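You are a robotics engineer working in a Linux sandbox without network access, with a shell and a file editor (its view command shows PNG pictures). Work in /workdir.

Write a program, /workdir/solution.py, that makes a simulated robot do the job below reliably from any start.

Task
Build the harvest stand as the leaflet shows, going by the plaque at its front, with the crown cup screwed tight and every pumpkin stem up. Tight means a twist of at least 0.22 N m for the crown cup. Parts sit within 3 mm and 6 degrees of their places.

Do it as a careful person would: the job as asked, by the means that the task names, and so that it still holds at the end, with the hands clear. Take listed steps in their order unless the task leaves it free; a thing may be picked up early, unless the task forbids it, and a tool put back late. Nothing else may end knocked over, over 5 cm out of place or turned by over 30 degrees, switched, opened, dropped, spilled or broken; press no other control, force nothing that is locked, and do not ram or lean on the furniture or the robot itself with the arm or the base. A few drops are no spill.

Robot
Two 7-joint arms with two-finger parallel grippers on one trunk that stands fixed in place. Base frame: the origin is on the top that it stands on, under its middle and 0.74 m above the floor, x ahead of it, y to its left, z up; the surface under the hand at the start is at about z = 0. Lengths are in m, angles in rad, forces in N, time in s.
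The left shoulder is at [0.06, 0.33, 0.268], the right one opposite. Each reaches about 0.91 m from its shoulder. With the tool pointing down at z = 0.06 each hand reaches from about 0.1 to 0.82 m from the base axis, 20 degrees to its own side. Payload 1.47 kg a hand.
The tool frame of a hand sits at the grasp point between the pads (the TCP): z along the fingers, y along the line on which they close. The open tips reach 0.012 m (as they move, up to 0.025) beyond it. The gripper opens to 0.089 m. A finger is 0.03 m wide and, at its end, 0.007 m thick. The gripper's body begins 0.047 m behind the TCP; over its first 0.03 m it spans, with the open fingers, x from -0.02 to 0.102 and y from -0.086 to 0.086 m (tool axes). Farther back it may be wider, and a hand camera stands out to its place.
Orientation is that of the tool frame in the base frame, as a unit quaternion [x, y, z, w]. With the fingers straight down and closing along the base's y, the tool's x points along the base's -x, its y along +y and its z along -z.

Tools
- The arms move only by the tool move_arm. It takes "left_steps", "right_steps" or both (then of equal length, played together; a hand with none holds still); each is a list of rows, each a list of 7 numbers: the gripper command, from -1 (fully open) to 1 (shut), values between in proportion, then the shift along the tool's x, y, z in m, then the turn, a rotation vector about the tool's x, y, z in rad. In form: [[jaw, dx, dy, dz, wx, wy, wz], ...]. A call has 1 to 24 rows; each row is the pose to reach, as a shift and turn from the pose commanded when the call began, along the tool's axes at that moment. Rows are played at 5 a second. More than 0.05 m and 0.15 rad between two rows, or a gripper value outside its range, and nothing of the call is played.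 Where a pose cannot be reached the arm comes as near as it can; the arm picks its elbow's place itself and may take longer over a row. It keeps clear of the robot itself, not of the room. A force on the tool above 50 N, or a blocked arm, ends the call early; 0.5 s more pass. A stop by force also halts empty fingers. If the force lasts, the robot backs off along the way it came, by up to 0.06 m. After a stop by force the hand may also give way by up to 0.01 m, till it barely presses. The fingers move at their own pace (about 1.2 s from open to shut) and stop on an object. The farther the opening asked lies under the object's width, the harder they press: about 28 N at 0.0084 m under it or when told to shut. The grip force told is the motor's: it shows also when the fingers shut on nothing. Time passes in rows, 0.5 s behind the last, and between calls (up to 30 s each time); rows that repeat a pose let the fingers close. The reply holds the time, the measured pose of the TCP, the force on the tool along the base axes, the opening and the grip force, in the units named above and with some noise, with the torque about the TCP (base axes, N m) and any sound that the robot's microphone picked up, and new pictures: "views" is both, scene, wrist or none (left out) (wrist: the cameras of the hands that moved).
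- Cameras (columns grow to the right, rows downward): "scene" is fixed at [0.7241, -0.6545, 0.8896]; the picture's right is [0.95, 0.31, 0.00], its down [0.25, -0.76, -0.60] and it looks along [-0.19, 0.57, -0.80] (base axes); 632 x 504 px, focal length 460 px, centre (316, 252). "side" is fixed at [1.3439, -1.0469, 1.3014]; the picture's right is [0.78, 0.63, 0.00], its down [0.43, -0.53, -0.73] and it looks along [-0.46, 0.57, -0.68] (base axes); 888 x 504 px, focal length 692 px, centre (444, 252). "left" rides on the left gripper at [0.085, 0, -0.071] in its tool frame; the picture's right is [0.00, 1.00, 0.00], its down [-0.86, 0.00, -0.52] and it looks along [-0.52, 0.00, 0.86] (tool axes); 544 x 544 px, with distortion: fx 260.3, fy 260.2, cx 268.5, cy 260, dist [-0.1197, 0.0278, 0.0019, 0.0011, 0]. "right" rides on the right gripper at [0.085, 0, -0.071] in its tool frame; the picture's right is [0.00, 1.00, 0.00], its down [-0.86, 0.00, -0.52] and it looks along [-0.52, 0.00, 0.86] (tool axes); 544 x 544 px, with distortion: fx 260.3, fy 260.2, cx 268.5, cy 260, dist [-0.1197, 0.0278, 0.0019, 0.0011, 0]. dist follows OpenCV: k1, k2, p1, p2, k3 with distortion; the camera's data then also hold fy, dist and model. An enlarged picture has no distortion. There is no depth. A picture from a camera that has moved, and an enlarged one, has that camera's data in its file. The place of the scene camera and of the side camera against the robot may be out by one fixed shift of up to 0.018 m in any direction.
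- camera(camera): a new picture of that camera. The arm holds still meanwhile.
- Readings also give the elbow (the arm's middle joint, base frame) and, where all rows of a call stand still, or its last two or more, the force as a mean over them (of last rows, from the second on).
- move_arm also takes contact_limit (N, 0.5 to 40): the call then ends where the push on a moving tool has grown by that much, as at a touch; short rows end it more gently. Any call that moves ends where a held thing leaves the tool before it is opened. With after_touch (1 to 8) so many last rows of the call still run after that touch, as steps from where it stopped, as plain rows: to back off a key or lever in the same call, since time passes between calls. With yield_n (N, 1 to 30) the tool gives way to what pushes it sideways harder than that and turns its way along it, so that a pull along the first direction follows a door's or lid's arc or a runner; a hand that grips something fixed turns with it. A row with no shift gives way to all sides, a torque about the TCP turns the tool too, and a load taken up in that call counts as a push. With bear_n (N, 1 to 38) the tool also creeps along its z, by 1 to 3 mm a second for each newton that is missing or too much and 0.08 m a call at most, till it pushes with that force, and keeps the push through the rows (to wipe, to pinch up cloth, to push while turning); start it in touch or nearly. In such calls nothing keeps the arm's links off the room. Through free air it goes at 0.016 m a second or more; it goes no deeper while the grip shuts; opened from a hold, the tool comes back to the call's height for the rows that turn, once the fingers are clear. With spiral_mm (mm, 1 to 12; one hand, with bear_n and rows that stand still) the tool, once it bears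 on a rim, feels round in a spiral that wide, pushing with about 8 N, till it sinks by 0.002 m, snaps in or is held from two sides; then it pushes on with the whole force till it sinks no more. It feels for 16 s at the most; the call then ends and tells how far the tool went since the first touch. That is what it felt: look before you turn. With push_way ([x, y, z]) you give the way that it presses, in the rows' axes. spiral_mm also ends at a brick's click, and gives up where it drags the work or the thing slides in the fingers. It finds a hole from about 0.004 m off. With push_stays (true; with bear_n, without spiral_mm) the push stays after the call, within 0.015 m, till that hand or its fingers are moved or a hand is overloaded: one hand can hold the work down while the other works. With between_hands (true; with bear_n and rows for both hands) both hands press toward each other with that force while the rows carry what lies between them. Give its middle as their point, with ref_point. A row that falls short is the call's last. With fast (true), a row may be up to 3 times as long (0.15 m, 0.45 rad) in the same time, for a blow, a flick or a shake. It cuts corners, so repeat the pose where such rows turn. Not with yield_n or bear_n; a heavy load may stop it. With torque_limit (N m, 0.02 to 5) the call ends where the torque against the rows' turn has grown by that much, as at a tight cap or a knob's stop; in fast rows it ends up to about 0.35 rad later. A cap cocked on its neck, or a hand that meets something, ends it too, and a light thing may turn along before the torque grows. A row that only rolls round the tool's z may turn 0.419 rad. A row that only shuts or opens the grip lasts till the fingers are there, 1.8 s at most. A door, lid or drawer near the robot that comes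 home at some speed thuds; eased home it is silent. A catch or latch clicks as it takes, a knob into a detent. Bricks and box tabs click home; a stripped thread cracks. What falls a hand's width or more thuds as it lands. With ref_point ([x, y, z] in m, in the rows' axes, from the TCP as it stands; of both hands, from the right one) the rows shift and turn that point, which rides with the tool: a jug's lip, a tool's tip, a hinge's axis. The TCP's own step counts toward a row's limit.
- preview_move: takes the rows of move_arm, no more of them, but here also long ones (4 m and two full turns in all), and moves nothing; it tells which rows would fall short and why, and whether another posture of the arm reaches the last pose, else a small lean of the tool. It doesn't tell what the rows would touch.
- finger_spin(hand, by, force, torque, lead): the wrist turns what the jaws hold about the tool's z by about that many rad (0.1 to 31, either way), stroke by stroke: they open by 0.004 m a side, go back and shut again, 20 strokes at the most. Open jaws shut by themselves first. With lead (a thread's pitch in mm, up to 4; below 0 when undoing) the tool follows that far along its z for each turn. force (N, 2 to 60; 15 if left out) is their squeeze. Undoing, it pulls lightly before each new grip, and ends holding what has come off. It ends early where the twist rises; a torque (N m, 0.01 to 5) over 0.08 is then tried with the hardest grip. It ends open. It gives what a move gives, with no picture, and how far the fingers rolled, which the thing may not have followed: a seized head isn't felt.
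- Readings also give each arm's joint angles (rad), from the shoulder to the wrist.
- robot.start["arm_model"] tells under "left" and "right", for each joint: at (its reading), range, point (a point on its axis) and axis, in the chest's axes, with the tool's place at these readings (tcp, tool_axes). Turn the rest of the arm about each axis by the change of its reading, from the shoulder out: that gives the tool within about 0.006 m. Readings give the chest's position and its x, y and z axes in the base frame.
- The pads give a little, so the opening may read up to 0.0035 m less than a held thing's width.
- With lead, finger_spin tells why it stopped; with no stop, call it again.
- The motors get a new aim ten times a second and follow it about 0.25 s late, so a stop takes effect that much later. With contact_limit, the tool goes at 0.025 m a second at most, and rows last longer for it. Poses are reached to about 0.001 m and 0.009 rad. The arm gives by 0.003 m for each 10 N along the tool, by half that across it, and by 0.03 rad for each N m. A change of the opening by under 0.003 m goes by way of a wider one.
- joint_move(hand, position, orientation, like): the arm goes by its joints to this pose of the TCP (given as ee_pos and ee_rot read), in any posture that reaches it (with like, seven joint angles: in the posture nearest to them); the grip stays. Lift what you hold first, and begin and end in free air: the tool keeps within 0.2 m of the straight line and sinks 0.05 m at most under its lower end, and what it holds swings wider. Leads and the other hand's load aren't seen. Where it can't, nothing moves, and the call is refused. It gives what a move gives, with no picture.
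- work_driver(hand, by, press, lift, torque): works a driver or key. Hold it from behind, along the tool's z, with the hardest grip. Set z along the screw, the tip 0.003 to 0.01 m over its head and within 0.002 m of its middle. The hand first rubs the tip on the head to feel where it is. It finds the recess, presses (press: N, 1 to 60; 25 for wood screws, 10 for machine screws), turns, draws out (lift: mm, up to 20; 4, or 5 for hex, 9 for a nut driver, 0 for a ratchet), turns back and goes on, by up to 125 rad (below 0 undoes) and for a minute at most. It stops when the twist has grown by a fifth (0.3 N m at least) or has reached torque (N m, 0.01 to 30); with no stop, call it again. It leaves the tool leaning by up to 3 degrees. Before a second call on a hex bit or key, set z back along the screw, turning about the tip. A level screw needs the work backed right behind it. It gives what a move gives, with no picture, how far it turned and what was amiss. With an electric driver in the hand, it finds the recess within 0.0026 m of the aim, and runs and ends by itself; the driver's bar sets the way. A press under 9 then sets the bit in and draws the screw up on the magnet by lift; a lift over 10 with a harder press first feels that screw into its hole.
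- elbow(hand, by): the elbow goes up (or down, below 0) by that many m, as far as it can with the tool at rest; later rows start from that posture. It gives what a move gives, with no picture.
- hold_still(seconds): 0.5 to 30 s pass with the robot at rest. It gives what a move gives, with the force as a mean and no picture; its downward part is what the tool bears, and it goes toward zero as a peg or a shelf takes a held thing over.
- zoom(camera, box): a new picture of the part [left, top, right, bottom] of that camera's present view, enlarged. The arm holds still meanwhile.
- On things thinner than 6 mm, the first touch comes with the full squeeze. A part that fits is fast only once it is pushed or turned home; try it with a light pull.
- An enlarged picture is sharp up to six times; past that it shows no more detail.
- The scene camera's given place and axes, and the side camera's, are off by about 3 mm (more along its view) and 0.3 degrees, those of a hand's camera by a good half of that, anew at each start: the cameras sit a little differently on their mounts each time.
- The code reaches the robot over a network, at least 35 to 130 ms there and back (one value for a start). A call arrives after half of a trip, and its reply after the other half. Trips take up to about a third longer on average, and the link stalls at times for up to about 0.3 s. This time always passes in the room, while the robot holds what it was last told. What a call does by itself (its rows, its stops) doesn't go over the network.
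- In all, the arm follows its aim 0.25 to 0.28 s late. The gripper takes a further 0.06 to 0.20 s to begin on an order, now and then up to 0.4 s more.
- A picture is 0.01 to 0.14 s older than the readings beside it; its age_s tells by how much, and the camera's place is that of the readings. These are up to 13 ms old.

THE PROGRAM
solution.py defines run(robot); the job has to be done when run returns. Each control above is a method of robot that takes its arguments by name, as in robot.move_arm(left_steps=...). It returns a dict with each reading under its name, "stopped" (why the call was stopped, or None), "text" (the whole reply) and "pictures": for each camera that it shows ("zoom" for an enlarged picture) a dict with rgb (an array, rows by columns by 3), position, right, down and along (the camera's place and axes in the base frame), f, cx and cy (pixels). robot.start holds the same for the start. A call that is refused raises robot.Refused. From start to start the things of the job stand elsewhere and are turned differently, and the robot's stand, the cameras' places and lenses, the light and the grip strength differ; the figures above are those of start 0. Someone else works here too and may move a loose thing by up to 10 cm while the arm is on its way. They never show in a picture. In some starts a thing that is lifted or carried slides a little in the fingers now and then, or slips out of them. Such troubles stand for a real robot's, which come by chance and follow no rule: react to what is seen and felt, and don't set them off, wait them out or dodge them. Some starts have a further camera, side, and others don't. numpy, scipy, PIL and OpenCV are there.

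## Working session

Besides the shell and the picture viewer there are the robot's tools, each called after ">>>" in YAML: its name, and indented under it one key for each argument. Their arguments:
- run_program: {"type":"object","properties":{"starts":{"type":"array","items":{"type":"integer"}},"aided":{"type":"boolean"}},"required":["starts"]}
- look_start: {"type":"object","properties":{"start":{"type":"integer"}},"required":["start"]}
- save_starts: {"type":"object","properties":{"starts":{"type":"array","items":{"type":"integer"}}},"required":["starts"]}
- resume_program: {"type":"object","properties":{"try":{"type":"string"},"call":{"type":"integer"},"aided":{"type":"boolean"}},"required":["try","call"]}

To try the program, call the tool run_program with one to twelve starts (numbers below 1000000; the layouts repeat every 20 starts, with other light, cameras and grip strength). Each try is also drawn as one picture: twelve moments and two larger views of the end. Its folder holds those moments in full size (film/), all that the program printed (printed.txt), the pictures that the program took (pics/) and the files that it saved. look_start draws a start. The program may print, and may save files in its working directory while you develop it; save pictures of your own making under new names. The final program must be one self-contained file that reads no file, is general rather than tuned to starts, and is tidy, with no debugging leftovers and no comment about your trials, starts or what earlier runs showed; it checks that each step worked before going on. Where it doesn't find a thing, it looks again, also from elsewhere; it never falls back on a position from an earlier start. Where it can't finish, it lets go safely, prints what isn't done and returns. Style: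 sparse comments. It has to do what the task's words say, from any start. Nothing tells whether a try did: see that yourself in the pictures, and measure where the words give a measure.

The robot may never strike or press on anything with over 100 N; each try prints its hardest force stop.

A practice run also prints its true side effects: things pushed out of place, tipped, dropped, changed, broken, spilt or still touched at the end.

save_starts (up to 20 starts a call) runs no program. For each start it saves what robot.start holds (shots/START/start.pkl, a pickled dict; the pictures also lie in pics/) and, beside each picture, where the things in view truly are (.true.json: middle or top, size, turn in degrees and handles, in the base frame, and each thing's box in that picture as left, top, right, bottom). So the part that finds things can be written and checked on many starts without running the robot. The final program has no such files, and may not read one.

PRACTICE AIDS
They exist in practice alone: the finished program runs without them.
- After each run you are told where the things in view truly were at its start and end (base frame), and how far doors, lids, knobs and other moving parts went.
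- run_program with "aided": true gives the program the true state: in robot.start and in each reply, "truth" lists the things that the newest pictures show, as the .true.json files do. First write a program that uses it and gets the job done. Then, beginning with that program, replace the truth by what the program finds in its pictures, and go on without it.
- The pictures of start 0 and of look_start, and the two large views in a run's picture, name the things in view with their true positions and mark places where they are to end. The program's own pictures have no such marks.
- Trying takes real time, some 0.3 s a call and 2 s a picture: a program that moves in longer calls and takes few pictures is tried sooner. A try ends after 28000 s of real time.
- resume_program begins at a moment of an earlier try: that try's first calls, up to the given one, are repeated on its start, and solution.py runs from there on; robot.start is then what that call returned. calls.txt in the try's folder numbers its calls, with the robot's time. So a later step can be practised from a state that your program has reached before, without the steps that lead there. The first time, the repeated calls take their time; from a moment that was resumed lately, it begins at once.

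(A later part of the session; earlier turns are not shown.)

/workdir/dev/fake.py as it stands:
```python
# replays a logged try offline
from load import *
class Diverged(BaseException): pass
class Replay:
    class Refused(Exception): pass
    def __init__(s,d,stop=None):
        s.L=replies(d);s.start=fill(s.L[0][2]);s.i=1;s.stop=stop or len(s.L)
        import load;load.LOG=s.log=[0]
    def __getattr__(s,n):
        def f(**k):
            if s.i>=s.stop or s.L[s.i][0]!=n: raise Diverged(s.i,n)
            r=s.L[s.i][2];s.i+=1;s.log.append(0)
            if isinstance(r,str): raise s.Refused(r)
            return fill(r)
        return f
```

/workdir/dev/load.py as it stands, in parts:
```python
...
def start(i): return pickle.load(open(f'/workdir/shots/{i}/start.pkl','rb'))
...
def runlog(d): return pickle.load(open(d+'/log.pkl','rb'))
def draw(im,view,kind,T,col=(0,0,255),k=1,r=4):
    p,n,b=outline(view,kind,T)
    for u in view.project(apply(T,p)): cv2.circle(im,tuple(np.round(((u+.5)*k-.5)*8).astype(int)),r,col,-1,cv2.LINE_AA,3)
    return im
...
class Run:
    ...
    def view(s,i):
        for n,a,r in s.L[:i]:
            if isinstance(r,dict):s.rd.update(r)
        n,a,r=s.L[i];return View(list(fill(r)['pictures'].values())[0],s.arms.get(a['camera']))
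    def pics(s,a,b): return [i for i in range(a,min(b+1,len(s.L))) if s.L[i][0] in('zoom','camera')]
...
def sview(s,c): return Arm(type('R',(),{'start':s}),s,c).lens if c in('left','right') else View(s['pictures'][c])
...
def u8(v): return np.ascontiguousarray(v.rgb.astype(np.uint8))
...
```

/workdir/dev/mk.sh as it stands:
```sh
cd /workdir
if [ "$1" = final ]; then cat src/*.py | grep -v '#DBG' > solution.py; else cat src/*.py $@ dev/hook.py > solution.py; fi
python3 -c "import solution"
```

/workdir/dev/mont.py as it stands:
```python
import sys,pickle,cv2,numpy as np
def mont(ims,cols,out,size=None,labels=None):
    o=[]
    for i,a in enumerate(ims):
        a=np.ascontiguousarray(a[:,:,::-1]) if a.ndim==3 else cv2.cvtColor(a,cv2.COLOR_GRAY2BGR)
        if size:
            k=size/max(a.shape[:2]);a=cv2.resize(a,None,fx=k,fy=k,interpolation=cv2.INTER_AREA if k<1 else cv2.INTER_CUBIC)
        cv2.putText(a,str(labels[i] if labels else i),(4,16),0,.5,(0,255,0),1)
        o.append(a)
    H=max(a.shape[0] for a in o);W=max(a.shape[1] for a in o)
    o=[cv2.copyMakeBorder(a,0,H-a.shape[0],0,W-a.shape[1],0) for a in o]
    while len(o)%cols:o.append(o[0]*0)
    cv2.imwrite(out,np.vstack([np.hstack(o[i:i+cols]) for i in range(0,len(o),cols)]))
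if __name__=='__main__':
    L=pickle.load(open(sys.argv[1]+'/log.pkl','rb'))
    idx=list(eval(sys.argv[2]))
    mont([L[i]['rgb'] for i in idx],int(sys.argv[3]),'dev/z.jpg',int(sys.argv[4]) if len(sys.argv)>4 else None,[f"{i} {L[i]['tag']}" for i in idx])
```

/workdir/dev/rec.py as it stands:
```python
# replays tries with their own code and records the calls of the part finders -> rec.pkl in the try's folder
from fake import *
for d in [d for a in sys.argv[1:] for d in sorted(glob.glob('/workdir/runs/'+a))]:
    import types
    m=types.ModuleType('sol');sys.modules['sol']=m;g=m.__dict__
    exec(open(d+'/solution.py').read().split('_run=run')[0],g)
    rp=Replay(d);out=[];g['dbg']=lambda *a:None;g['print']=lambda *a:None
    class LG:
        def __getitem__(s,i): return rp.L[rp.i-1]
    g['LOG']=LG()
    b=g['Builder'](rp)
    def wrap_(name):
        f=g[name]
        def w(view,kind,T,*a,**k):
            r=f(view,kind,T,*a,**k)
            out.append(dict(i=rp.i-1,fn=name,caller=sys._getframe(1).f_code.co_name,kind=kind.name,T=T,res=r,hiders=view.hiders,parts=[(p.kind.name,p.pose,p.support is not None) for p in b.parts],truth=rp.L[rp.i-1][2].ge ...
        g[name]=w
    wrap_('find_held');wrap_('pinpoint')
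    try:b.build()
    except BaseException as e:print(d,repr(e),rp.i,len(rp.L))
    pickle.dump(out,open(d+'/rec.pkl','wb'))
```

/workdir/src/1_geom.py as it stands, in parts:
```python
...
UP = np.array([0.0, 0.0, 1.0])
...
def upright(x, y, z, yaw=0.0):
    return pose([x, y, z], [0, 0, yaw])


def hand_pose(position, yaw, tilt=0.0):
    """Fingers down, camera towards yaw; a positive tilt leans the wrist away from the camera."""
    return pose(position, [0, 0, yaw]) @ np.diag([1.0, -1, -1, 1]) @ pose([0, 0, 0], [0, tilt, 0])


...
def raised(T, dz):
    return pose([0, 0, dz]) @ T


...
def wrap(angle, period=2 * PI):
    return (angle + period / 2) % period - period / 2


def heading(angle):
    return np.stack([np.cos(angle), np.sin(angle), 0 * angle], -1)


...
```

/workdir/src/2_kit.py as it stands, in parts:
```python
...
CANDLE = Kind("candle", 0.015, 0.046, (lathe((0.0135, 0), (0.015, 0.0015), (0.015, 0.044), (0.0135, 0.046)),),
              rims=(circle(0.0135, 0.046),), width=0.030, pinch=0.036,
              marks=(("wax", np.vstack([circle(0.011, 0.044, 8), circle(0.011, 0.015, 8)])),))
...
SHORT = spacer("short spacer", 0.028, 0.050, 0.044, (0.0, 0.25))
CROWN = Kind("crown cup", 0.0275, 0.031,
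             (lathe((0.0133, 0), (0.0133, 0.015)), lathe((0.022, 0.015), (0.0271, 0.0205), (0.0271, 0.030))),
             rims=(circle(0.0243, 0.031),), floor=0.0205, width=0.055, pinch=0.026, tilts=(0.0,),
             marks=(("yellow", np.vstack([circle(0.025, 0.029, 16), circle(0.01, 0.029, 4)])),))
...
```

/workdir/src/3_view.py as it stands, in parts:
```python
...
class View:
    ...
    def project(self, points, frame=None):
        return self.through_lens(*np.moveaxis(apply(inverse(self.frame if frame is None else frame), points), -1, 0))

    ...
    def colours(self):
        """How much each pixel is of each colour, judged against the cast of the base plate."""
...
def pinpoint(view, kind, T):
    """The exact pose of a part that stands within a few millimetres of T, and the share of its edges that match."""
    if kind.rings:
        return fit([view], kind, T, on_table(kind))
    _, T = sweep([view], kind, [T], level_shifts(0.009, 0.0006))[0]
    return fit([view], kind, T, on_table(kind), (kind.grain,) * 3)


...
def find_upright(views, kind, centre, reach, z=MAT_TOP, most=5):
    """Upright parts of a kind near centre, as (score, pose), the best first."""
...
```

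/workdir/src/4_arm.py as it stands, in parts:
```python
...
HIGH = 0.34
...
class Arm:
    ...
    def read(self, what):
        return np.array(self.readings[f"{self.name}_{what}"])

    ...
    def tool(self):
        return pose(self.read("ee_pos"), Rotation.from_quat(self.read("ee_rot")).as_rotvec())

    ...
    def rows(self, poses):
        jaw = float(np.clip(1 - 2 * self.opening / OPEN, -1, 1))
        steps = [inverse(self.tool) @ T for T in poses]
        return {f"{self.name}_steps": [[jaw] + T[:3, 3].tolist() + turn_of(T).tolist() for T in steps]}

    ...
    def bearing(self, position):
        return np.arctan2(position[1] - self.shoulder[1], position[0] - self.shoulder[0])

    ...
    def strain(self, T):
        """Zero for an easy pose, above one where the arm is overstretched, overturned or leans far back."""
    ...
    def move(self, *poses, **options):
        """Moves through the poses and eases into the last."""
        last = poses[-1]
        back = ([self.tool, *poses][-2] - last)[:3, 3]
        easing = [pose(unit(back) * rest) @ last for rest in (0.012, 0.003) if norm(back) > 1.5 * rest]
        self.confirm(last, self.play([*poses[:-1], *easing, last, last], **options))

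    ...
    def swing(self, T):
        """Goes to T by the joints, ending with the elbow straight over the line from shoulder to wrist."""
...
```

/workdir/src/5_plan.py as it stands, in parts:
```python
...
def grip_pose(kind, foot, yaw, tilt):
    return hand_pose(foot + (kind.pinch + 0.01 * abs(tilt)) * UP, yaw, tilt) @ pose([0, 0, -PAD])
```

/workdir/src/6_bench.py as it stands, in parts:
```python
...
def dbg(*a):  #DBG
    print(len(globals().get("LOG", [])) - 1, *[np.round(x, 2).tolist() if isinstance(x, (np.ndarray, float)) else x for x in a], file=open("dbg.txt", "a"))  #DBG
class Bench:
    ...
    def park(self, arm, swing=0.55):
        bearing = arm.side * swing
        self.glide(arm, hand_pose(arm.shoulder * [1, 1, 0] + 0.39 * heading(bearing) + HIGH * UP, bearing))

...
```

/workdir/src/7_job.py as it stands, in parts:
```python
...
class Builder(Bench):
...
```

```bash
cd /workdir/runs; grep -B4 -A1 TROUBLE 019_start16/dbg.txt | head -14| cut -c1-150; echo; grep -B5 -A3 TROUBLE 019_start17/dbg.txt | cut -c1-150;  tail -22 019_start17/dbg.txt | grep -v '\^' | cut -c1-150; echo; grep -v -e far -e gap -e support 019_start14/dbg.txt | awk '$1<420' | cut -c1-110 | awk '!/held/ || /[1-9]\.[0-9]*[],].*\] \[/'
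```

```text
430    check [-0.34, 0.77] 0.0 0.91
430 candle left tilt 0.0 [0.0, -58.06]
433   far 0.48
435   pick [498.26, 355.26, 8.0] 0.28
435 TROUBLE the candle does not stand as expected
442    registered candle [507.9, 355.63, 8.0] 0.81
442 candle left tilt 0.0 [0.0, -58.06]
444   far 0.46
446   pick [499.07, 353.04, 8.0] 0.28
446 TROUBLE the candle does not stand as expected
453    registered candle [507.88, 355.65, 8.0] 0.81
453 candle left tilt 0.0 [0.0, -58.06]
455   far 0.47
457   pick [499.36, 355.55, 8.0] 0.28

105    down [-0.24, 1.34, 0.3] [-0.2, -0.6, 0.9]
109    check [-0.68, -0.18] 0.0 0.93
109 thumb pot right tilt 0.48 [40.0, 86.15]
113   far 0.99
115   pick [805.44, -225.02, 8.0] 0.03
115 TROUBLE the thumb pot does not stand as expected
122    registered thumb pot [744.73, -163.44, 8.0] 0.9
122 thumb pot right tilt 0.33 [10.0, 96.15]
124   far 0.95
--
448    held [0.04, 0.02, -0.0] [-0.0, -0.0, 0.0] 0.92 30.2
450    down [0.51, 0.83, -0.6] [-1.4, 0.5, 3.0]
454    check [-0.75, 0.15] 0.0 0.96
454 candle right tilt 0.0 [90.0, -14.07]
457 REFUSED it found no way there; nothing moved
458 TROUBLE the right arm fell short
462 REFUSED it found no way there; nothing moved
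Traceback (most recent call last):
  File "solution.py", line 776, in swing
    part = self.find(step.kind, part and part.foot)
  File "solution.py", line 1086, in find
    self.search(centre + abs(turn) * 0.07 * heading(yaw_of(self.base.pose) + turn), turn)
  File "solution.py", line 1068, in search
    self.travel(arm, self.viewpoint(arm, centre, yaw, 0.38, 0.09))
  File "solution.py", line 918, in travel
    self.glide(arm, T)
  File "solution.py", line 937, in glide
    arm.swing(raised(P, height))
  File "solution.py", line 781, in swing
    return self.move(T)
  File "solution.py", line 737, in move
    self.confirm(last, self.play([*poses[:-1], *easing, last, last], **options))
  File "solution.py", line 743, in confirm
    raise Trouble(f"the {self.name} arm fell short")
<run_path>.Trouble: the right arm fell short

18 calib left 0.84 [0.72, 0.52, 0.56] [515.17, -54.23, 0.0] 0.54 [2.69, 1.67, -4.64] [-2.95, 0.57, 0.08]
51 calib right 0.86 [0.78, 0.6, 0.62] [514.7, -53.91, 0.0] 0.87 [-1.49, -0.7, -2.97] [-0.05, 3.34, 0.73]
67 missing []
70 plaque 0.38
70 thumb pot right tilt 0.0 [0.0, 20.87]
75   pick [581.92, -265.64, 8.0] 0.96
89    down [-0.61, -0.53, 0.19] [0.0, -0.2, 0.6]
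93    check [0.44, 0.1] -0.0 0.94
93 thumb pot right tilt 0.0 [0.0, 40.95]
99   pick [582.08, -360.53, 8.0] 0.96
114    down [1.5, 0.74, 1.21] [0.0, -0.2, 0.5]
121    check [-0.08, 1.11] -0.0 0.87
121 thumb pot right tilt 0.0 [-10.0, -19.09]
127   pick [582.48, -455.7, 8.0] 0.98
141    down [0.52, 0.24, 0.3] [-0.2, 0.2, -0.1]
144    check [1.38, 0.79] 0.0 0.88
144 thyme plug right tilt 0.0 [40.0, 20.81]
148   pick [491.07, -265.85, 8.0] 0.77
161    down [-2.22, 0.03, 8.9] [0.6, -0.3, -1.0]
166    check [1.89, 2.5] -0.0 0.72
166 thyme plug right tilt 0.0 [-40.0, 40.81]
172   pick [490.78, -361.12, 8.0] 0.76
187    down [0.47, 0.2, 5.8] [0.2, 0.6, -0.4]
190    check [0.67, 0.18] 0.0 0.74
190 thyme plug right tilt 0.0 [-20.0, -19.19]
195   pick [491.98, -456.64, 8.0] 0.78
199    held [-1.07, -0.2, 0.0] [-0.0, -0.0, -0.0] 0.73 40.6
207    down [-0.64, -0.72, 6.61] [0.7, -0.5, -0.5]
211    check [0.03, -0.7] 0.0 0.74
211 white pumpkin right tilt 0.0 [40.0, 70.81]
217   pick [391.59, -265.31, 8.0] 0.8
232    down [-0.8, -0.29, 0.11] [0.4, -0.3, -0.6]
237    check [1.19, 0.61] 0.0 0.83
237 white pumpkin right tilt -0.26 [30.0, 120.98]
243   pick [392.08, -368.41, 8.0] 0.02
243 TROUBLE the white pumpkin does not stand as expected
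246 white pumpkin right tilt -0.26 [-20.0, 120.98]
250   pick [392.45, -456.57, 8.0] 0.76
261    held [1.25, -0.11, -2.06] [0.0, 0.0, 0.0] 0.82 50.7
265    down [0.12, 0.27, 1.14] [-1.1, -0.1, -1.2]
268    check [1.54, -0.85] -0.0 0.91
274    registered white pumpkin [449.86, -286.18, 8.0] 0.7
274 white pumpkin right tilt -0.26 [-50.0, -119.28]
279   pick [449.02, -286.74, 8.0] 0.69
293    down [-0.59, 1.14, 0.29] [-0.8, 0.0, -0.1]
297    check [0.12, -0.4] -0.0 0.8
297 long spacer left tilt 0.7 [-87.79, 1.13]
306   pick [347.68, 361.82, 8.0] 0.99
325    down [1.01, -1.1, 166.98] [-0.1, 0.2, 0.3]
326    spiral [-1.69, 0.1, 87.48] None
327    down [-1.79, -0.3, 79.88] [-2.3, 0.8, -0.6]
328    spiral [-1.49, -0.3, -0.42] None
331    check [0.19, -0.07] 0.06 1.0
331 round deck left tilt 0.5 [-88.07, 1.08]
338   pick [409.88, 224.06, 8.0] 0.93
353    down [0.63, 0.18, 70.77] [-0.8, 0.3, -1.3]
357    check [0.81, 0.34] -0.13 0.96
357 candle cup left tilt 0.0 [-40.0, -68.99]
363   pick [531.37, 143.56, 8.0] 0.94
367    held [-1.38, -0.11, 0.0] [-0.0, 0.0, 0.0] 0.95 43.7
376    down [-1.08, -0.08, -0.2] [-0.2, 0.5, 2.1]
381    check [0.37, -0.6] 0.0 0.91
381 candle cup left tilt 0.0 [-40.0, -78.97]
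387   pick [528.61, 218.66, 8.0] 0.93
391    held [-1.52, -0.14, -0.01] [-0.0, 0.0, -0.0] 0.95 43.6
402    down [-0.24, 1.29, 1.2] [-0.6, 0.4, -0.3]
408    check [0.88, -0.27] -0.0 0.88
408 candle left tilt 0.0 [-30.0, -59.48]
415   pick [525.91, 291.49, 8.0] 0.98
419    held [-1.35, -0.19, -0.0] [-0.0, 0.0, -0.0] 0.96 29.7
```

```bash
cd /workdir/dev; python3 rec.py '019_*' 2>&1 | tail; cat > t6.py <<'E'
from load import *
R=Run('019_start16');ims=[]
for i,p in((433,[498.3,355.3]),(435,[498.3,355.3])):
    v=R.view(i);im=u8(v);draw(im,v,CANDLE,upright(.5079,.3556,.008),(0,255,0),r=6)
    f=find_upright([v],CANDLE,[.5079,.3556],.015,.008,1);print(f[0][0],f[0][1][:3,3]*1000,pinpoint(v,CANDLE,upright(.5079,.3556,.008)))
    draw(im,v,CANDLE,f[0][1],(255,0,0),r=6)
    ims+= [im,(v.colours['wax']*255).astype(np.uint8)]
mont(ims,4,'/workdir/dev/z.jpg',400)
E
python3 t6.py
```

```text
/workdir/runs/019_start16 GiveUp('the candle could not be set in its place') 494 494
/workdir/runs/019_start17 Trouble('the right arm fell short') 464 464
0.4586991499307472 [489.81 354.94   8.  ] (array([[1.  , 0.  , 0.  , 0.51],
       [0.  , 1.  , 0.  , 0.36],
       [0.  , 0.  , 1.  , 0.01],
       [0.  , 0.  , 0.  , 1.  ]]), 0.9090909361839294)
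0.33695083703023976 [488.1  355.95   8.  ] (array([[1.  , 0.  , 0.  , 0.51],
       [0.  , 1.  , 0.  , 0.36],
       [0.  , 0.  , 1.  , 0.01],
       [0.  , 0.  , 0.  , 1.  ]]), 0.9514359831809998)
```

View /workdir/dev/z.jpg

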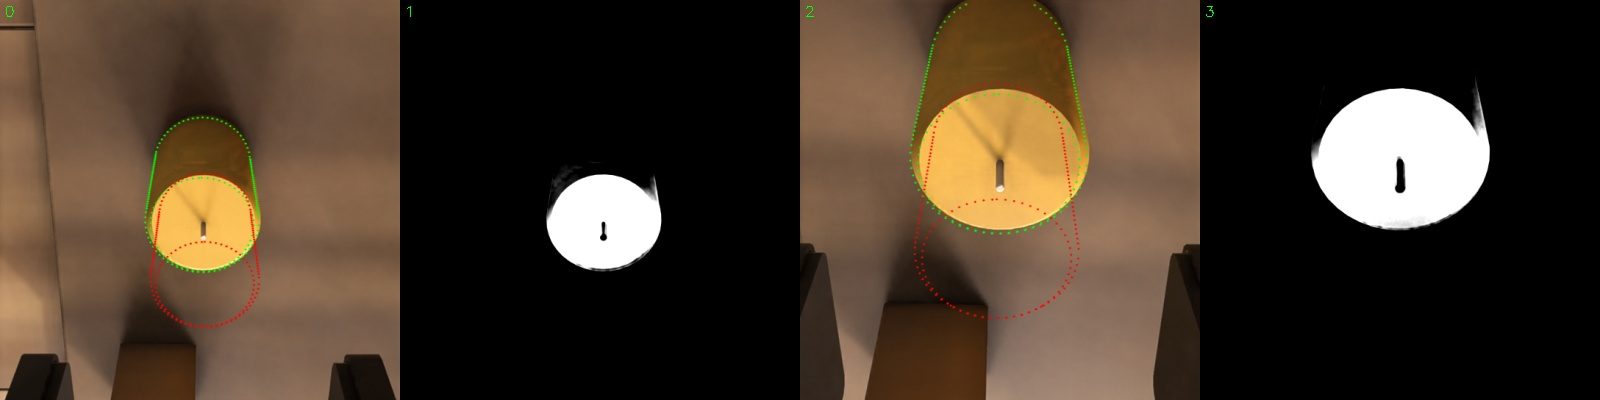

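```bash
cd /workdir/dev; cat > t6.py <<'E'
from load import *
L=runlog('/workdir/runs/019_start17')
for i in range(453,464):
    n,a,r=L[i]
    print(i,n,a.get('hand') or [k for k in a if 'steps' in k],np.array(a.get('position',[])),np.array(a.get('like',[])),r if isinstance(r,str) else (r['stopped'],np.array(r['left_ee_pos']),np.array(r['right_ee_pos']),np.array(r['right_joint angles']),np.array(r['left_elbow'])))
    if n=='move_arm':print('   ',[l for l in r['text'].split('\n') if not l.startswith(('left_','right_','chest','time','truth'))][:3] if i in(458,463) else '')
for n,T in pickle.load(open('/workdir/runs/019_start17/state.pkl','rb'))['parts']:
    if T[2,3]<.01:print(n,T[:3,3]*1000)
E
python3 t6.py | cut -c1-420; grep tilt ../runs/019_start17/dbg.txt; ls ../runs/019_start17/film
```

```text
453 move_arm ['right_steps'] [] [] (None, array([0.06, 0.72, 0.34]), array([ 0.4 , -0.01,  0.25]), array([ 0.85, -0.01, -0.09,  2.  ,  0.01,  1.15,  1.  ]), array([0.06, 0.29, 0.56]))
    
64 thumb pot right tilt 0.0 [20.0, 66.15]
86 thumb pot right tilt 0.17 [50.0, 16.19]
109 thumb pot right tilt 0.48 [40.0, 86.15]
122 thumb pot right tilt 0.33 [10.0, 96.15]
143 thyme plug right tilt 0.0 [20.0, 66.12]
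167 thyme plug right tilt 0.0 [10.0, 16.12]
189 thyme plug right tilt 0.17 [0.0, 96.12]
213 white pumpkin right tilt -0.26 [0.0, 46.12]
239 white pumpkin right tilt -0.26 [46.12, 46.12]
260 white pumpkin right tilt -0.26 [0.0, 166.13]
286 white pumpkin right tilt -0.26 [60.0, -73.88]
311 long spacer right tilt 0.7 [134.72, -43.83]
341 round deck right tilt 0.5 [134.89, 46.17]
372 candle cup left tilt 0.0 [0.0, -64.07]
399 candle cup right tilt 0.0 [0.0, -34.09]
429 candle right tilt 0.0 [-20.0, -14.07]
454 candle right tilt 0.0 [90.0, -14.07]
00_0s.png
01_24s.png
02_54s.png
03_91s.png
04_116s.png
05_146s.png
06_182s.png
07_228s.png
08_283s.png
09_396s.png
10_488s.png
11_571s.pngTraceback (most recent call last):
  File "/workdir/dev/t6.py", line 5, in <module>
    print(i,n,a.get('hand') or [k for k in a if 'steps' in k],np.array(a.get('position',[])),np.array(a.get('like',[])),r if isinstance(r,str) else (r['stopped'],np.array(r['left_ee_pos']),np.array(r['right_ee_pos']),np.array(r['right_joint angles']),np.array(r['left_elbow'])))
                                                                                                                                                                           ~^^^^^^^^^^^^^^^
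KeyError: 'left_ee_pos'
```

View /workdir/runs/019_start17/film.png

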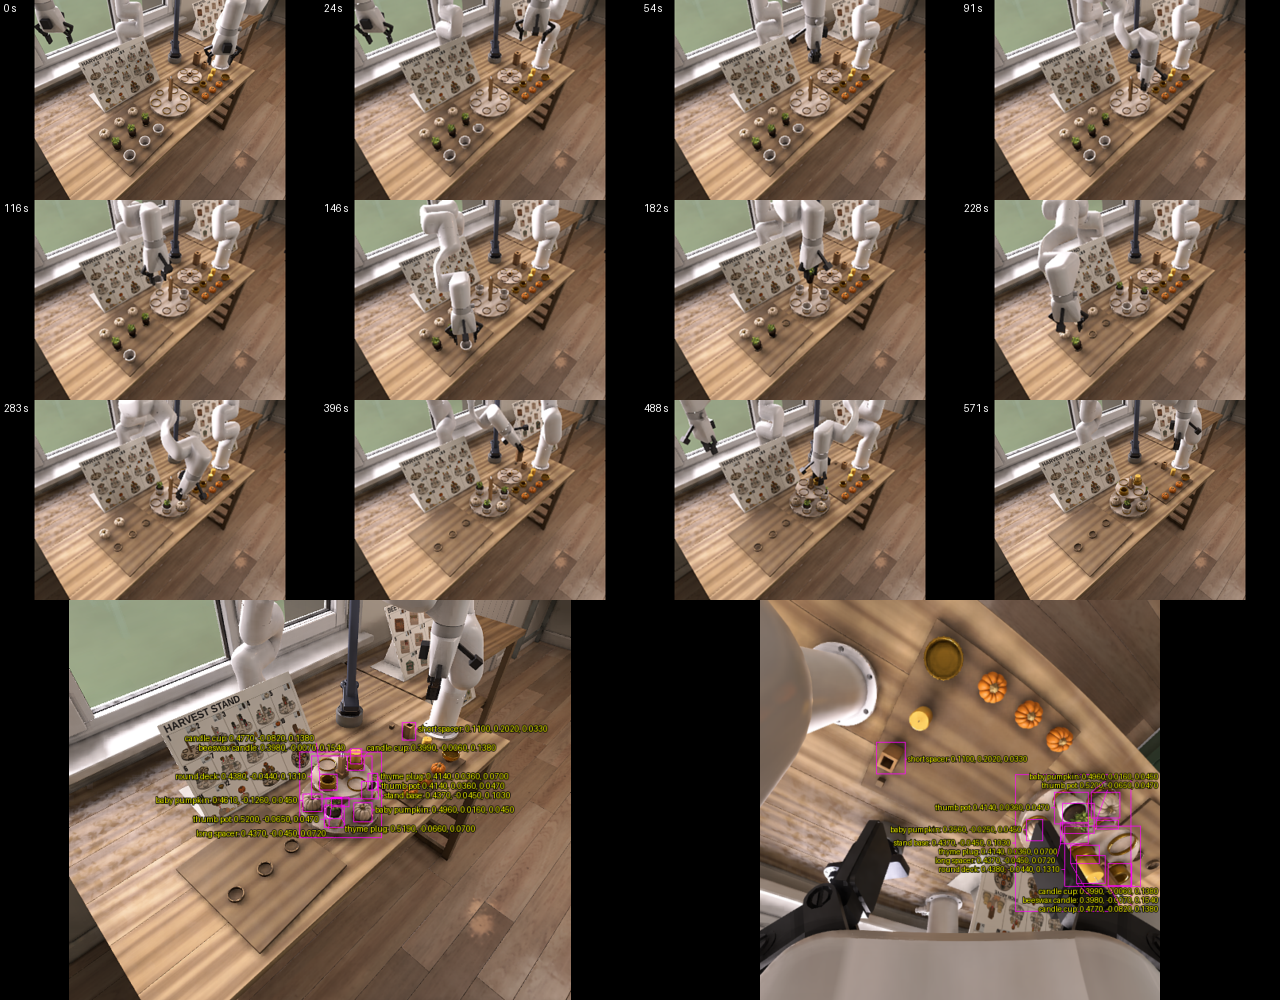

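```bash
cd /workdir/dev; cat > t6.py <<'E'
from load import *
L=runlog('/workdir/runs/019_start17')
for i in range(455,464):
    n,a,r=L[i]
    if n in('zoom','camera'):continue
    print(i,n,np.array(a.get('position',[])),np.array(a.get('like',[])),r if isinstance(r,str) else (r['stopped'],np.array(r['left_ee_pos']),np.array(r['right_ee_pos']),np.array(r['right_joint angles']),np.array(r['left_elbow'])))
    if i in(458,463):print('   ',[l for l in r['text'].split('\n') if not l.startswith(('left_','right_','chest','time','truth'))][:3], r['left_joint angles'])
for n,T in pickle.load(open('/workdir/runs/019_start17/state.pkl','rb'))['parts']:
    if T[2,3]<.01:print(n,T[:3,3]*1000)
m=L[0][2]['arm_model']['left'];print({k:np.array(v) for k,v in m.items()})
E
python3 t6.py | cut -c1-520
```

```text
455 move_arm [] [] (None, array([0.06, 0.72, 0.34]), array([ 0.4 , -0.01,  0.26]), array([ 0.85, -0.02, -0.09,  1.97, -0.  ,  1.19,  1.01]), array([0.06, 0.29, 0.56]))
456 joint_move [0.32 0.13 0.27] [ 1.06  0.19 -0.    1.68  0.    1.28  0.4 ] (None, array([0.06, 0.72, 0.34]), array([0.32, 0.13, 0.27]), array([ 0.98,  0.19,  0.1 ,  1.67, -0.02,  1.28,  0.41]), array([0.06, 0.29, 0.56]))
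457 joint_move [0.18 0.25 0.27] [ 1.36  0.41 -0.    1.37  0.    1.36 -0.21] it found no way there; nothing moved
458 move_arm [] [] (None, array([0.06, 0.72, 0.34]), array([0.22, 0.22, 0.27]), array([ 1.14,  0.33,  0.18,  1.5 , -0.06,  1.32, -0.03]), array([0.06, 0.29, 0.56]))
    ['right hand out of reach, approached as far as the arm can: row 6 (row 6: the arm would meet the other arm; short by 0.016 m and 0.087 rad)', "right joints allow a turn about the tool's z of: [0.0, -0.175]"] [-1.508, -0.302, -0.051, 2.03, -0.016, 1.412, 0.016]
459 hold_still [] [] (None, array([0.06, 0.72, 0.34]), array([0.22, 0.22, 0.27]), array([ 1.14,  0.32,  0.18,  1.51, -0.05,  1.32, -0.03]), array([0.06, 0.29, 0.56]))
460 move_arm [] [] (None, array([0.06, 0.72, 0.34]), array([0.22, 0.22, 0.27]), array([ 1.14,  0.32,  0.18,  1.51, -0.05,  1.32, -0.03]), array([0.06, 0.29, 0.56]))
461 move_arm [] [] (None, array([0.06, 0.72, 0.34]), array([0.22, 0.22, 0.28]), array([ 1.14,  0.32,  0.18,  1.48, -0.05,  1.34, -0.03]), array([0.06, 0.29, 0.56]))
462 joint_move [0.15 0.23 0.31] [ 1.4   0.31 -0.    1.41  0.    1.42  0.69] it found no way there; nothing moved
463 move_arm [] [] (None, array([0.06, 0.72, 0.34]), array([0.23, 0.21, 0.27]), array([ 1.13,  0.32,  0.17,  1.51, -0.07,  1.32, -0.04]), array([0.06, 0.29, 0.56]))
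    ['right hand out of reach, approached as far as the arm can: row 1 (row 1: the arm would meet the other arm; short by 0.012 m and 0.122 rad)', "right joints allow a turn about the tool's z of: [1.396, -0.349]", 'the left upper arm leant on something, up to 13 N'] [-1.508, -0.3, -0.052, 2.03, -0.016, 1.412, 0.016]
stand base [438.84 -44.89   0.  ]
orange pumpkin [399.85 165.73   8.  ]
orange pumpkin [296.17 269.28   8.  ]
orange pumpkin [347.7  217.94   8.  ]
short spacer [110.82 201.29   8.  ]
crown cup [235.48 319.98   8.  ]
{'at': array([ 1.27, -0.42, -0.75,  2.16, -0.29,  1.31, -2.5 ]), 'range': array([[-3.05,  3.05],
       [-2.02,  2.06],
       [-3.05,  3.05],
       [-0.05,  3.16],
       [-3.05,  3.05],
       [-1.66,  3.11],
       [-3.05,  3.05]]), 'point': array([[0.06, 0.33, 0.  ],
       [0.06, 0.33, 0.  ],
       [0.02, 0.44, 0.27],
       [0.07, 0.42, 0.28],
       [0.36, 0.23, 0.27],
       [0.36, 0.23, 0.27],
       [0.42, 0.18, 0.17]]), 'axis': array([[ 0.  ,  0.  , -1.  ],
       [ 0.95,  0.3 ,  0.  ],
       [ 0.12, -0.39, -0.91],
       [ 0.51,  0.81, -0.28],
       [-0.78,  0.58,  0.26],
       [ 0.6 ,  0.8 , -0.  ],
       [ 0.  ,  0.  ,  1.  ]]), 'slides': array([False, False, False, False, False, False, False]), 'tcp': array([0.42, 0.18, 0.02]), 'tool_axes': array([[-1., -0.,  0.],
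       [-0.,  1., -0.],
       [ 0., -0., -1.]])}
```

```bash
cd /workdir/dev; cat > t6.py <<'E'
from load import *
ims=[]
for s in(17,1):
    st=start(s)
    for c in st['pictures']:
        if c in('left','right'):continue
        v=sview(st,c);im=u8(v)
        for b in(1.57,2.0,2.3):
            p=np.array([.06,.33,0])+(.36+.06*b)*heading(b);u=v.project(np.array([p,p+.32*UP])).astype(int)
            cv2.line(im,tuple(u[0]),tuple(u[1]),(255,0,0),2)
        ims.append(im)
R=Run('019_start17');print(R.pics(0,64))
mont(ims,2,'/workdir/dev/z.jpg',750)
E
python3 t6.py
```

```text
[6, 8, 9, 11, 12, 14, 15, 18, 20, 22, 23, 25, 27, 28, 30, 36, 38, 39, 41, 42, 44, 45, 48, 50, 52, 53, 55, 58, 59, 61, 64]
```

View /workdir/dev/z.jpg

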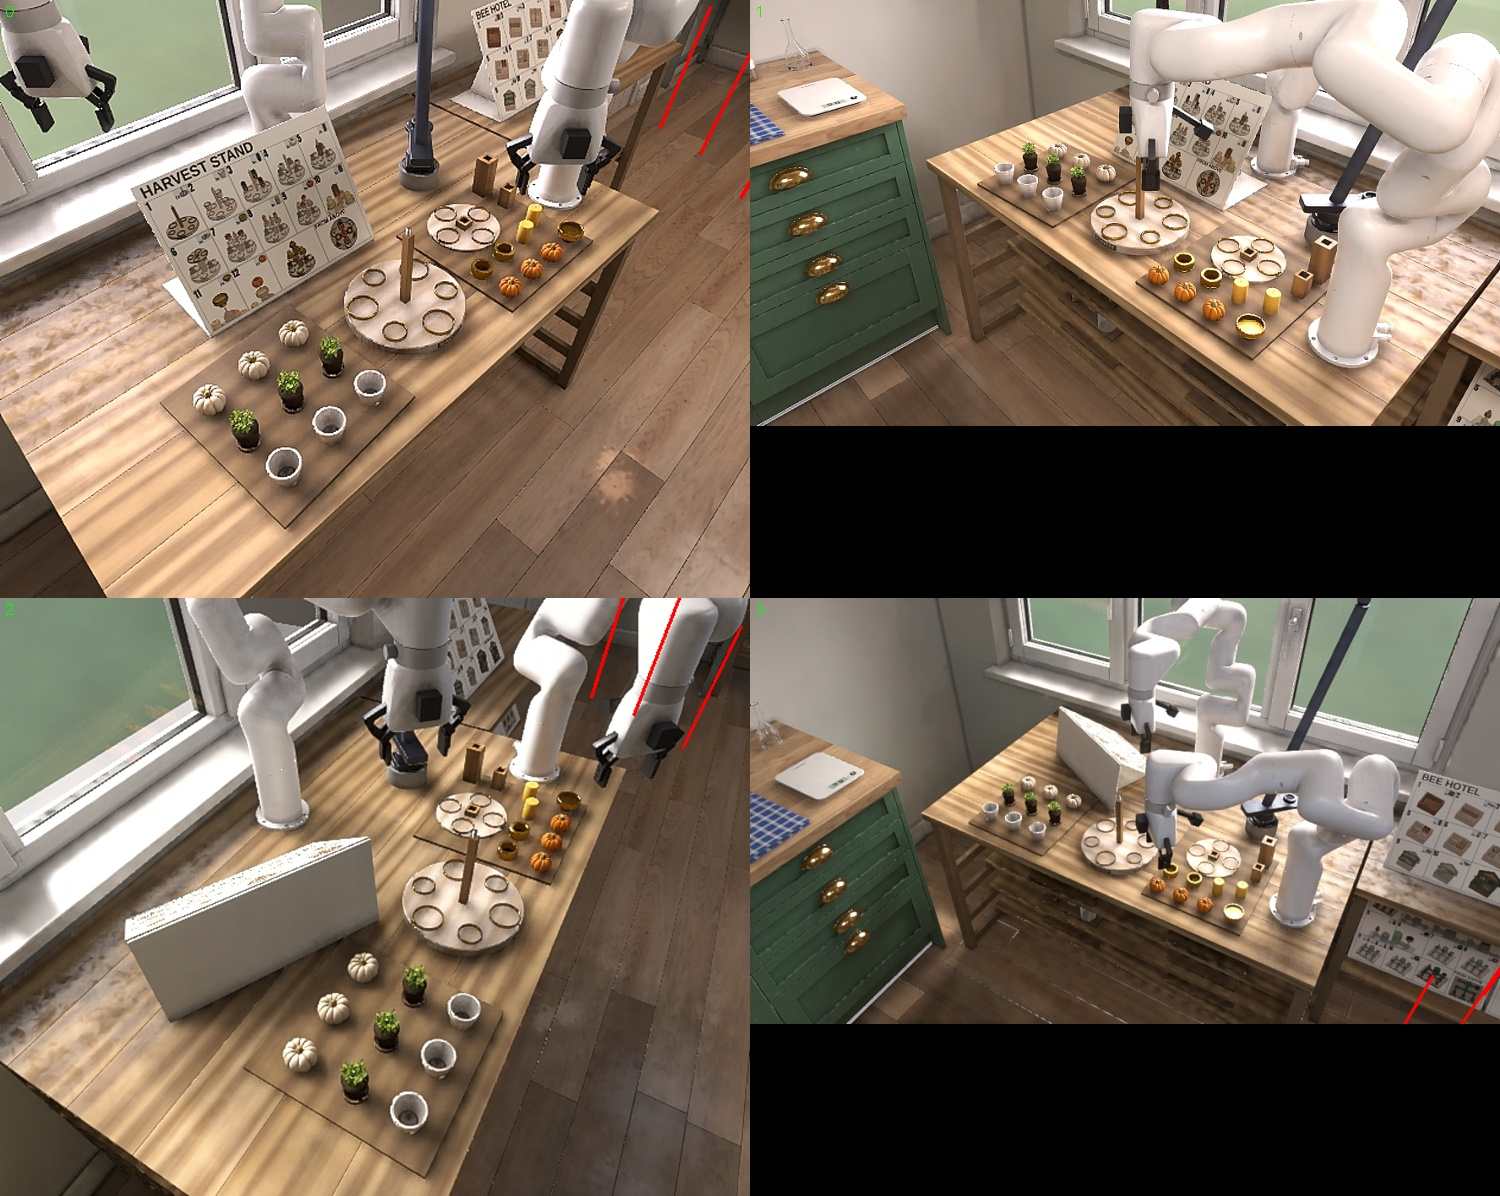

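```bash
cd /workdir; sed -n 453,457p runs/019_start17/calls.txt | cut -c1-120; cat > dev/job1.py <<'E'


def run(robot):
    import pickle
    b=Builder(robot);L,R=b.arms
    L.swing(hand_pose(L.shoulder*[1,1,0]+.5*heading(1.95)+HIGH*UP,1.95))
    L.swing(hand_pose(L.shoulder*[1,1,0]+.5*heading(2.3)+HIGH*UP,2.3))
    print(L.read('joint angles'))
    R.swing(hand_pose([.3,.12,.3],1.0))
    out=[]
    for nm,K,p in(('candle',CANDLE,[.19,.268,.008]),('crown',CROWN,[.2355,.32,.008]),('short',SHORT,[.111,.201,.008])):
        for tilt in(0,.25):
            s=''
            for yaw in np.radians(np.arange(-45,226,45)):
                G=grip_pose(K,np.array(p),yaw,tilt)
                ps=[hand_pose([.3,.12,.3],yaw,tilt),raised(G,.28-G[2,3]),raised(G,.1),G]
                r=robot.preview_move(**R.rows(ps))
                t=[l for l in r['text'].split('\n') if not l.startswith(('left_','right_','chest','time','truth'))]
                out.append((nm,tilt,yaw,ps,t))
                dbg(nm,tilt,np.degrees(yaw),t)
E
sh dev/mk.sh dev/job1.py
```

```text
453 561.0 s move_arm
454 561.1 s zoom
455 562.6 s move_arm
456 564.0 s joint_move
457 565.9 s move_arm
```

>>> resume_program:
  try: "019_start17"
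  call: 455

```text
start 17: the program ran to its end; ended at 571 s after 49 calls; force stops 0; side effects: none; picture: runs/020_start17/film.png
truly, at the start (base frame, m): stand base middle [0.437, -0.045, 0.103], turned 136.0 degrees; thumb pot middle [0.796, -0.233, 0.031], turned 139.0 degrees; thyme plug middle [0.737, -0.3, 0.049], turned 139.0 degrees; baby pumpkin middle [0.672, -0.376, 0.029], turned 139.0 degrees; thumb pot middle [0.724, -0.171, 0.031], turned 139.0 degrees; thyme plug middle [0.665, -0.238, 0.049], turned 139.0 degrees; baby pumpkin middle [0.6, -0.314, 0.029], turned 179.0 degrees; thumb pot middle [0.652, -0.108, 0.031], turned 139.0 degrees; thyme plug middle [0.593, -0.176, 0.049], turned 139.0 degrees; baby pumpkin middle [0.528, -0.252, 0.029], turned -141.0 degrees; long spacer middle [0.06, 0.152, 0.056], turned 135.0 degrees; short spacer middle [0.11, 0.202, 0.033], turned 135.0 degrees; round deck middle [0.199, 0.093, 0.02], turned 135.0 degrees; candle cup middle [0.343, 0.117, 0.019], turned 135.0 degrees; beeswax candle middle [0.238, 0.221, 0.031], turned 135.0 degrees; candle cup middle [0.29, 0.17, 0.019], turned 135.0 degrees
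truly, at the end (base frame, m): stand base middle [0.437, -0.045, 0.103], turned 136.0 degrees; thumb pot middle [0.52, -0.065, 0.047], turned -142.0 degrees; thyme plug middle [0.519, -0.066, 0.07], turned -129.0 degrees; baby pumpkin middle [0.461, -0.126, 0.045], turned 6.0 degrees; thumb pot middle [0.378, -0.106, 0.047], turned 105.0 degrees; thyme plug middle [0.378, -0.106, 0.07], turned 151.0 degrees; baby pumpkin middle [0.356, -0.025, 0.045], turned -15.0 degrees; thumb pot middle [0.414, 0.036, 0.047], turned -178.0 degrees; thyme plug middle [0.414, 0.036, 0.07], turned -175.0 degrees; baby pumpkin middle [0.496, 0.016, 0.045], turned -92.0 degrees; long spacer middle [0.437, -0.045, 0.072], turned -44.0 degrees; short spacer middle [0.11, 0.202, 0.033], turned 135.0 degrees; round deck middle [0.438, -0.044, 0.131], turned 46.0 degrees; candle cup middle [0.399, -0.006, 0.138], turned 71.0 degrees; beeswax candle middle [0.398, -0.007, 0.154], turned 140.0 degrees; candle cup middle [0.477, -0.082, 0.138], turned 101.0 degrees
[-2.035  0.073 -0.279  1.637  0.019  1.431 -0.017]
real 24 cpu 0
```

```bash
cd /workdir; cut -c1-260 runs/020*/dbg.txt
```

```text
4 candle 0 -45.0 ['right hand would fall short: row 2, 3, 4 (row 2: the arm would meet the other arm; short by 0.007 m and 0.0 rad; another posture of the arm reaches the last pose)']
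5 candle 0 0.0 ['right hand would fall short: row 3, 4 (row 3: the arm would meet the other arm; short by 0.066 m and 0.0 rad; another posture of the arm reaches the last pose)']
6 candle 0 45.0 ['right hand would fall short: row 2, 3, 4 (row 2: the arm would meet the other arm; short by 0.016 m and 0.0 rad; another posture of the arm reaches the last pose)']
7 candle 0 90.0 ['right hand would fall short: row 2, 3, 4 (row 2: the arm would meet the other arm; short by 0.008 m and 0.0 rad; another posture of the arm reaches the last pose)']
8 candle 0 135.0 ['right hand would fall short: row 2, 3, 4 (row 2: the arm would meet the other arm; short by 0.062 m and 0.0 rad; no clear posture reaches the last pose from here; it does with the tool turned by [0.0, 0.524, 0.0] rad about the base axes)']
9 candle 0 180.0 ['right hand would fall short: row 2, 3, 4 (row 2: the arm would meet the other arm; short by 0.003 m and 0.0 rad; no clear posture reaches the last pose from here; it does with the tool turned by [0.0, 0.262, 0.0] rad about the base axes)']
10 candle 0 225.0 ['right hand would fall short: row 2, 3, 4 (row 2: the arm would meet the other arm; short by 0.017 m and 0.0 rad; another posture of the arm reaches the last pose)']
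11 candle 0.25 -45.0 ['right hand would fall short: row 2, 3, 4 (row 2: the arm would meet the other arm; short by 0.036 m and 0.0 rad; no clear posture reaches the last pose from here; it does with the tool turned by [0.0, 0.262, -0.052] rad about the base ax
12 candle 0.25 0.0 ['right hand would fall short: row 2, 3, 4 (row 2: the arm would meet the other arm; short by 0.016 m and 0.0 rad; no clear posture reaches the last pose from here; it does with the tool turned by [0.262, 0.0, 0.07] rad about the base axes)'
13 candle 0.25 45.0 ['right hand would fall short: row 2, 3, 4 (row 2: the arm would meet the other arm; short by 0.01 m and 0.0 rad; no clear posture reaches the last pose from here; it does with the tool turned by [0.175, 0.175, 0.07] rad about the base axes
14 candle 0.25 90.0 ['right hand would fall short: row 2, 3, 4 (row 2: the arm would meet the other arm; short by 0.004 m and 0.0 rad; another posture of the arm reaches the last pose)']
15 candle 0.25 135.0 ['right hand would fall short: row 2, 3, 4 (row 2: the arm would meet the other arm; short by 0.029 m and 0.0 rad; no clear posture reaches the last pose from here; it does with the tool turned by [-0.175, 0.175, 0.07] rad about the base a
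16 candle 0.25 180.0 ['every row is in reach']
17 candle 0.25 225.0 ['right hand would fall short: row 2, 3, 4 (row 2: the arm would meet the other arm; short by 0.017 m and 0.0 rad; another posture of the arm reaches the last pose)']
18 crown 0 -45.0 ['right hand would fall short: row 3, 4 (row 3: the arm would meet the other arm; short by 0.063 m and 0.0 rad; another posture of the arm reaches the last pose)']
19 crown 0 0.0 ['every row is in reach']
20 crown 0 45.0 ['right hand would fall short: row 2, 3, 4 (row 2: the arm would meet the other arm; short by 0.018 m and 0.0 rad; another posture of the arm reaches the last pose)']
21 crown 0 90.0 ['right hand would fall short: row 3, 4 (row 3: the arm would meet the other arm; short by 0.103 m and 0.0 rad; another posture of the arm reaches the last pose)']
22 crown 0 135.0 ['right hand would fall short: row 2, 3, 4 (row 2: the arm would meet the other arm; short by 0.071 m and 0.0 rad; another posture of the arm reaches the last pose)']
23 crown 0 180.0 ['right hand would fall short: row 2, 3, 4 (row 2: the arm would meet the other arm; short by 0.041 m and 0.0 rad; no clear posture reaches the last pose from here; it does with the tool turned by [0.192, 0.192, 0.0] rad about the base axes)']
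24 crown 0 225.0 ['right hand would fall short: row 2, 3, 4 (row 2: the arm would meet the other arm; short by 0.015 m and 0.0 rad; another posture of the arm reaches the last pose)']
25 crown 0.25 -45.0 ['right hand would fall short: row 2, 3, 4 (row 2: the arm is stretched; short by 0.046 m and 0.0 rad; no clear posture reaches the last pose from here; it does with the tool turned by [0.192, 0.192, 0.0] rad about the base axes)']
26 crown 0.25 0.0 ['right hand would fall short: row 2, 3, 4 (row 2: the arm would meet the other arm; short by 0.032 m and 0.0 rad; no clear posture reaches the last pose from here; it does with the tool turned by [0.262, 0.0, 0.07] rad about the base axes)']
27 crown 0.25 45.0 ['right hand would fall short: row 2, 3, 4 (row 2: the arm would meet the other arm; short by 0.02 m and 0.0 rad; another posture of the arm reaches the last pose)']
28 crown 0.25 90.0 ['every row is in reach']
29 crown 0.25 135.0 ['right hand would fall short: row 2, 3, 4 (row 2: the arm would meet the other arm; short by 0.027 m and 0.0 rad; another posture of the arm reaches the last pose)']
30 crown 0.25 180.0 ['right hand would fall short: row 2, 3, 4 (row 2: the arm is stretched; short by 0.029 m and 0.0 rad; another posture of the arm reaches the last pose)']
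31 crown 0.25 225.0 ['right hand would fall short: row 2, 3, 4 (row 2: the arm is stretched; short by 0.088 m and 0.0 rad; no clear posture reaches the last pose from here; it does with the tool turned by [0.262, 0.0, -0.052] rad about the base axes)']
32 short 0 -45.0 ['every row is in reach']
33 short 0 0.0 ['every row is in reach']
34 short 0 45.0 ['right hand would fall short: row 3, 4 (row 3: the arm would meet the other arm; short by 0.077 m and 0.0 rad; another posture of the arm reaches the last pose)']
35 short 0 90.0 ['right hand would fall short: row 2, 3, 4 (row 2: the arm would meet the other arm; short by 0.041 m and 0.0 rad; no clear posture reaches the last pose from here; it does with the tool turned by [0.192, 0.192, 0.0] rad about the base axes)']
36 short 0 135.0 ['right hand would fall short: row 2, 3, 4 (row 2: the arm would meet the other arm; short by 0.02 m and 0.0 rad; no clear posture reaches the last pose from here; it does with the tool turned by [0.262, 0.0, 0.0] rad about the base axes)']
37 short 0 180.0 ['every row is in reach']
38 short 0 225.0 ['right hand would fall short: row 3, 4 (row 3: the arm would meet the other arm; short by 0.077 m and 0.0 rad; another posture of the arm reaches the last pose)']
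39 short 0.25 -45.0 ['right hand would fall short: row 3, 4 (row 3: the arm would meet the other arm; short by 0.07 m and 0.0 rad; no clear posture reaches the last pose from here; it does with the tool turned by [0.175, -0.175, 0.07] rad about the base axes)'
40 short 0.25 0.0 ['right hand would fall short: row 3, 4 (row 3: the arm would meet the other arm; short by 0.081 m and 0.0 rad; no clear posture reaches the last pose from here; it does with the tool turned by [0.262, 0.0, 0.07] rad about the base axes)']
41 short 0.25 45.0 ['every row is in reach']
42 short 0.25 90.0 ['right hand would fall short: row 3, 4 (row 3: the arm would meet the other arm; short by 0.012 m and 0.0 rad; no clear posture reaches the last pose from here; it does with the tool turned by [0.0, 0.262, 0.07] rad about the base axes)']
43 short 0.25 135.0 ['right hand would fall short: row 3, 4 (row 3: the arm would meet the other arm; short by 0.039 m and 0.0 rad; no clear posture reaches the last pose from here; it does with the tool turned by [0.0, 0.262, 0.052] rad about the base axes)']
44 short 0.25 180.0 ['every row is in reach']
45 short 0.25 225.0 ['right hand would fall short: row 3, 4 (row 3: the arm would meet the other arm; short by 0.088 m and 0.0 rad; another posture of the arm reaches the last pose)']
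```

```bash
cd /workdir; cat > dev/job1.py <<'E'


def run(robot):
    b=Builder(robot);L,R=b.arms
    R.move(raised(R.tool,.08));b.park(R,.3)
    for nm,K,p in(('crown',CROWN,[.2355,.32,.008]),('candle',CANDLE,[.19,.268,.008]),('short',SHORT,[.111,.201,.008])):
        p=np.array(p);be=L.bearing(p)
        b.park(L,be)
        opts=[(t,d) for t in(-.26,-.4,-.55) for d in(-30,0,30)]+[(t,d) for t in(.33,.5,.7) for d in(-155,-135,135,155)]
        if K is SHORT:opts=[(t,np.degrees(wrap(np.radians(y)-be))) for t,y in((-.26,-45),(-.4,-45),(-.55,-45),(.33,135),(.5,135),(.7,135),(.7,45))]
        for tilt,d in opts:
            yaw=be+np.radians(d)
            G=grip_pose(K,p,yaw,tilt);c=L.tool[:3,3]
            ps=[hand_pose(c,yaw,tilt),raised(G,.28-G[2,3]),raised(G,.1),G]
            r=robot.preview_move(**L.rows(ps))
            t=[l for l in r['text'].split('\n') if not l.startswith(('left_','right_','chest','time','truth'))]
            dbg(nm,tilt,float(d),float(L.strain(G)),float(L.strain(ps[1])),t[0].replace('left hand would fall short: ','')[:110])
E
sh dev/mk.sh dev/job1.py
```

```text
(no output)
```

>>> resume_program:
  try: "019_start17"
  call: 455

```text
start 17: the program ran to its end; ended at 582 s after 62 calls; force stops 0; side effects: none; picture: runs/021_start17/film.png
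truly, at the start (base frame, m): stand base middle [0.437, -0.045, 0.103], turned 136.0 degrees; thumb pot middle [0.796, -0.233, 0.031], turned 139.0 degrees; thyme plug middle [0.737, -0.3, 0.049], turned 139.0 degrees; baby pumpkin middle [0.672, -0.376, 0.029], turned 139.0 degrees; thumb pot middle [0.724, -0.171, 0.031], turned 139.0 degrees; thyme plug middle [0.665, -0.238, 0.049], turned 139.0 degrees; baby pumpkin middle [0.6, -0.314, 0.029], turned 179.0 degrees; thumb pot middle [0.652, -0.108, 0.031], turned 139.0 degrees; thyme plug middle [0.593, -0.176, 0.049], turned 139.0 degrees; baby pumpkin middle [0.528, -0.252, 0.029], turned -141.0 degrees; long spacer middle [0.06, 0.152, 0.056], turned 135.0 degrees; short spacer middle [0.11, 0.202, 0.033], turned 135.0 degrees; round deck middle [0.199, 0.093, 0.02], turned 135.0 degrees; candle cup middle [0.343, 0.117, 0.019], turned 135.0 degrees; beeswax candle middle [0.238, 0.221, 0.031], turned 135.0 degrees; candle cup middle [0.29, 0.17, 0.019], turned 135.0 degrees
truly, at the end (base frame, m): stand base middle [0.437, -0.045, 0.103], turned 136.0 degrees; thumb pot middle [0.52, -0.065, 0.047], turned -142.0 degrees; thyme plug middle [0.519, -0.066, 0.07], turned -129.0 degrees; baby pumpkin middle [0.461, -0.126, 0.045], turned 6.0 degrees; thumb pot middle [0.378, -0.106, 0.047], turned 105.0 degrees; thyme plug middle [0.378, -0.106, 0.07], turned 151.0 degrees; baby pumpkin middle [0.356, -0.025, 0.045], turned -15.0 degrees; thumb pot middle [0.414, 0.036, 0.047], turned -178.0 degrees; thyme plug middle [0.414, 0.036, 0.07], turned -175.0 degrees; baby pumpkin middle [0.496, 0.016, 0.045], turned -92.0 degrees; long spacer middle [0.437, -0.045, 0.072], turned -44.0 degrees; short spacer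 middle [0.11, 0.202, 0.033], turned 135.0 degrees; round deck middle [0.438, -0.044, 0.131], turned 46.0 degrees; candle cup middle [0.399, -0.006, 0.138], turned 71.0 degrees; beeswax candle middle [0.398, -0.007, 0.154], turned 140.0 degrees; candle cup middle [0.477, -0.082, 0.138], turned 101.0 degrees
real 22 cpu 0
```

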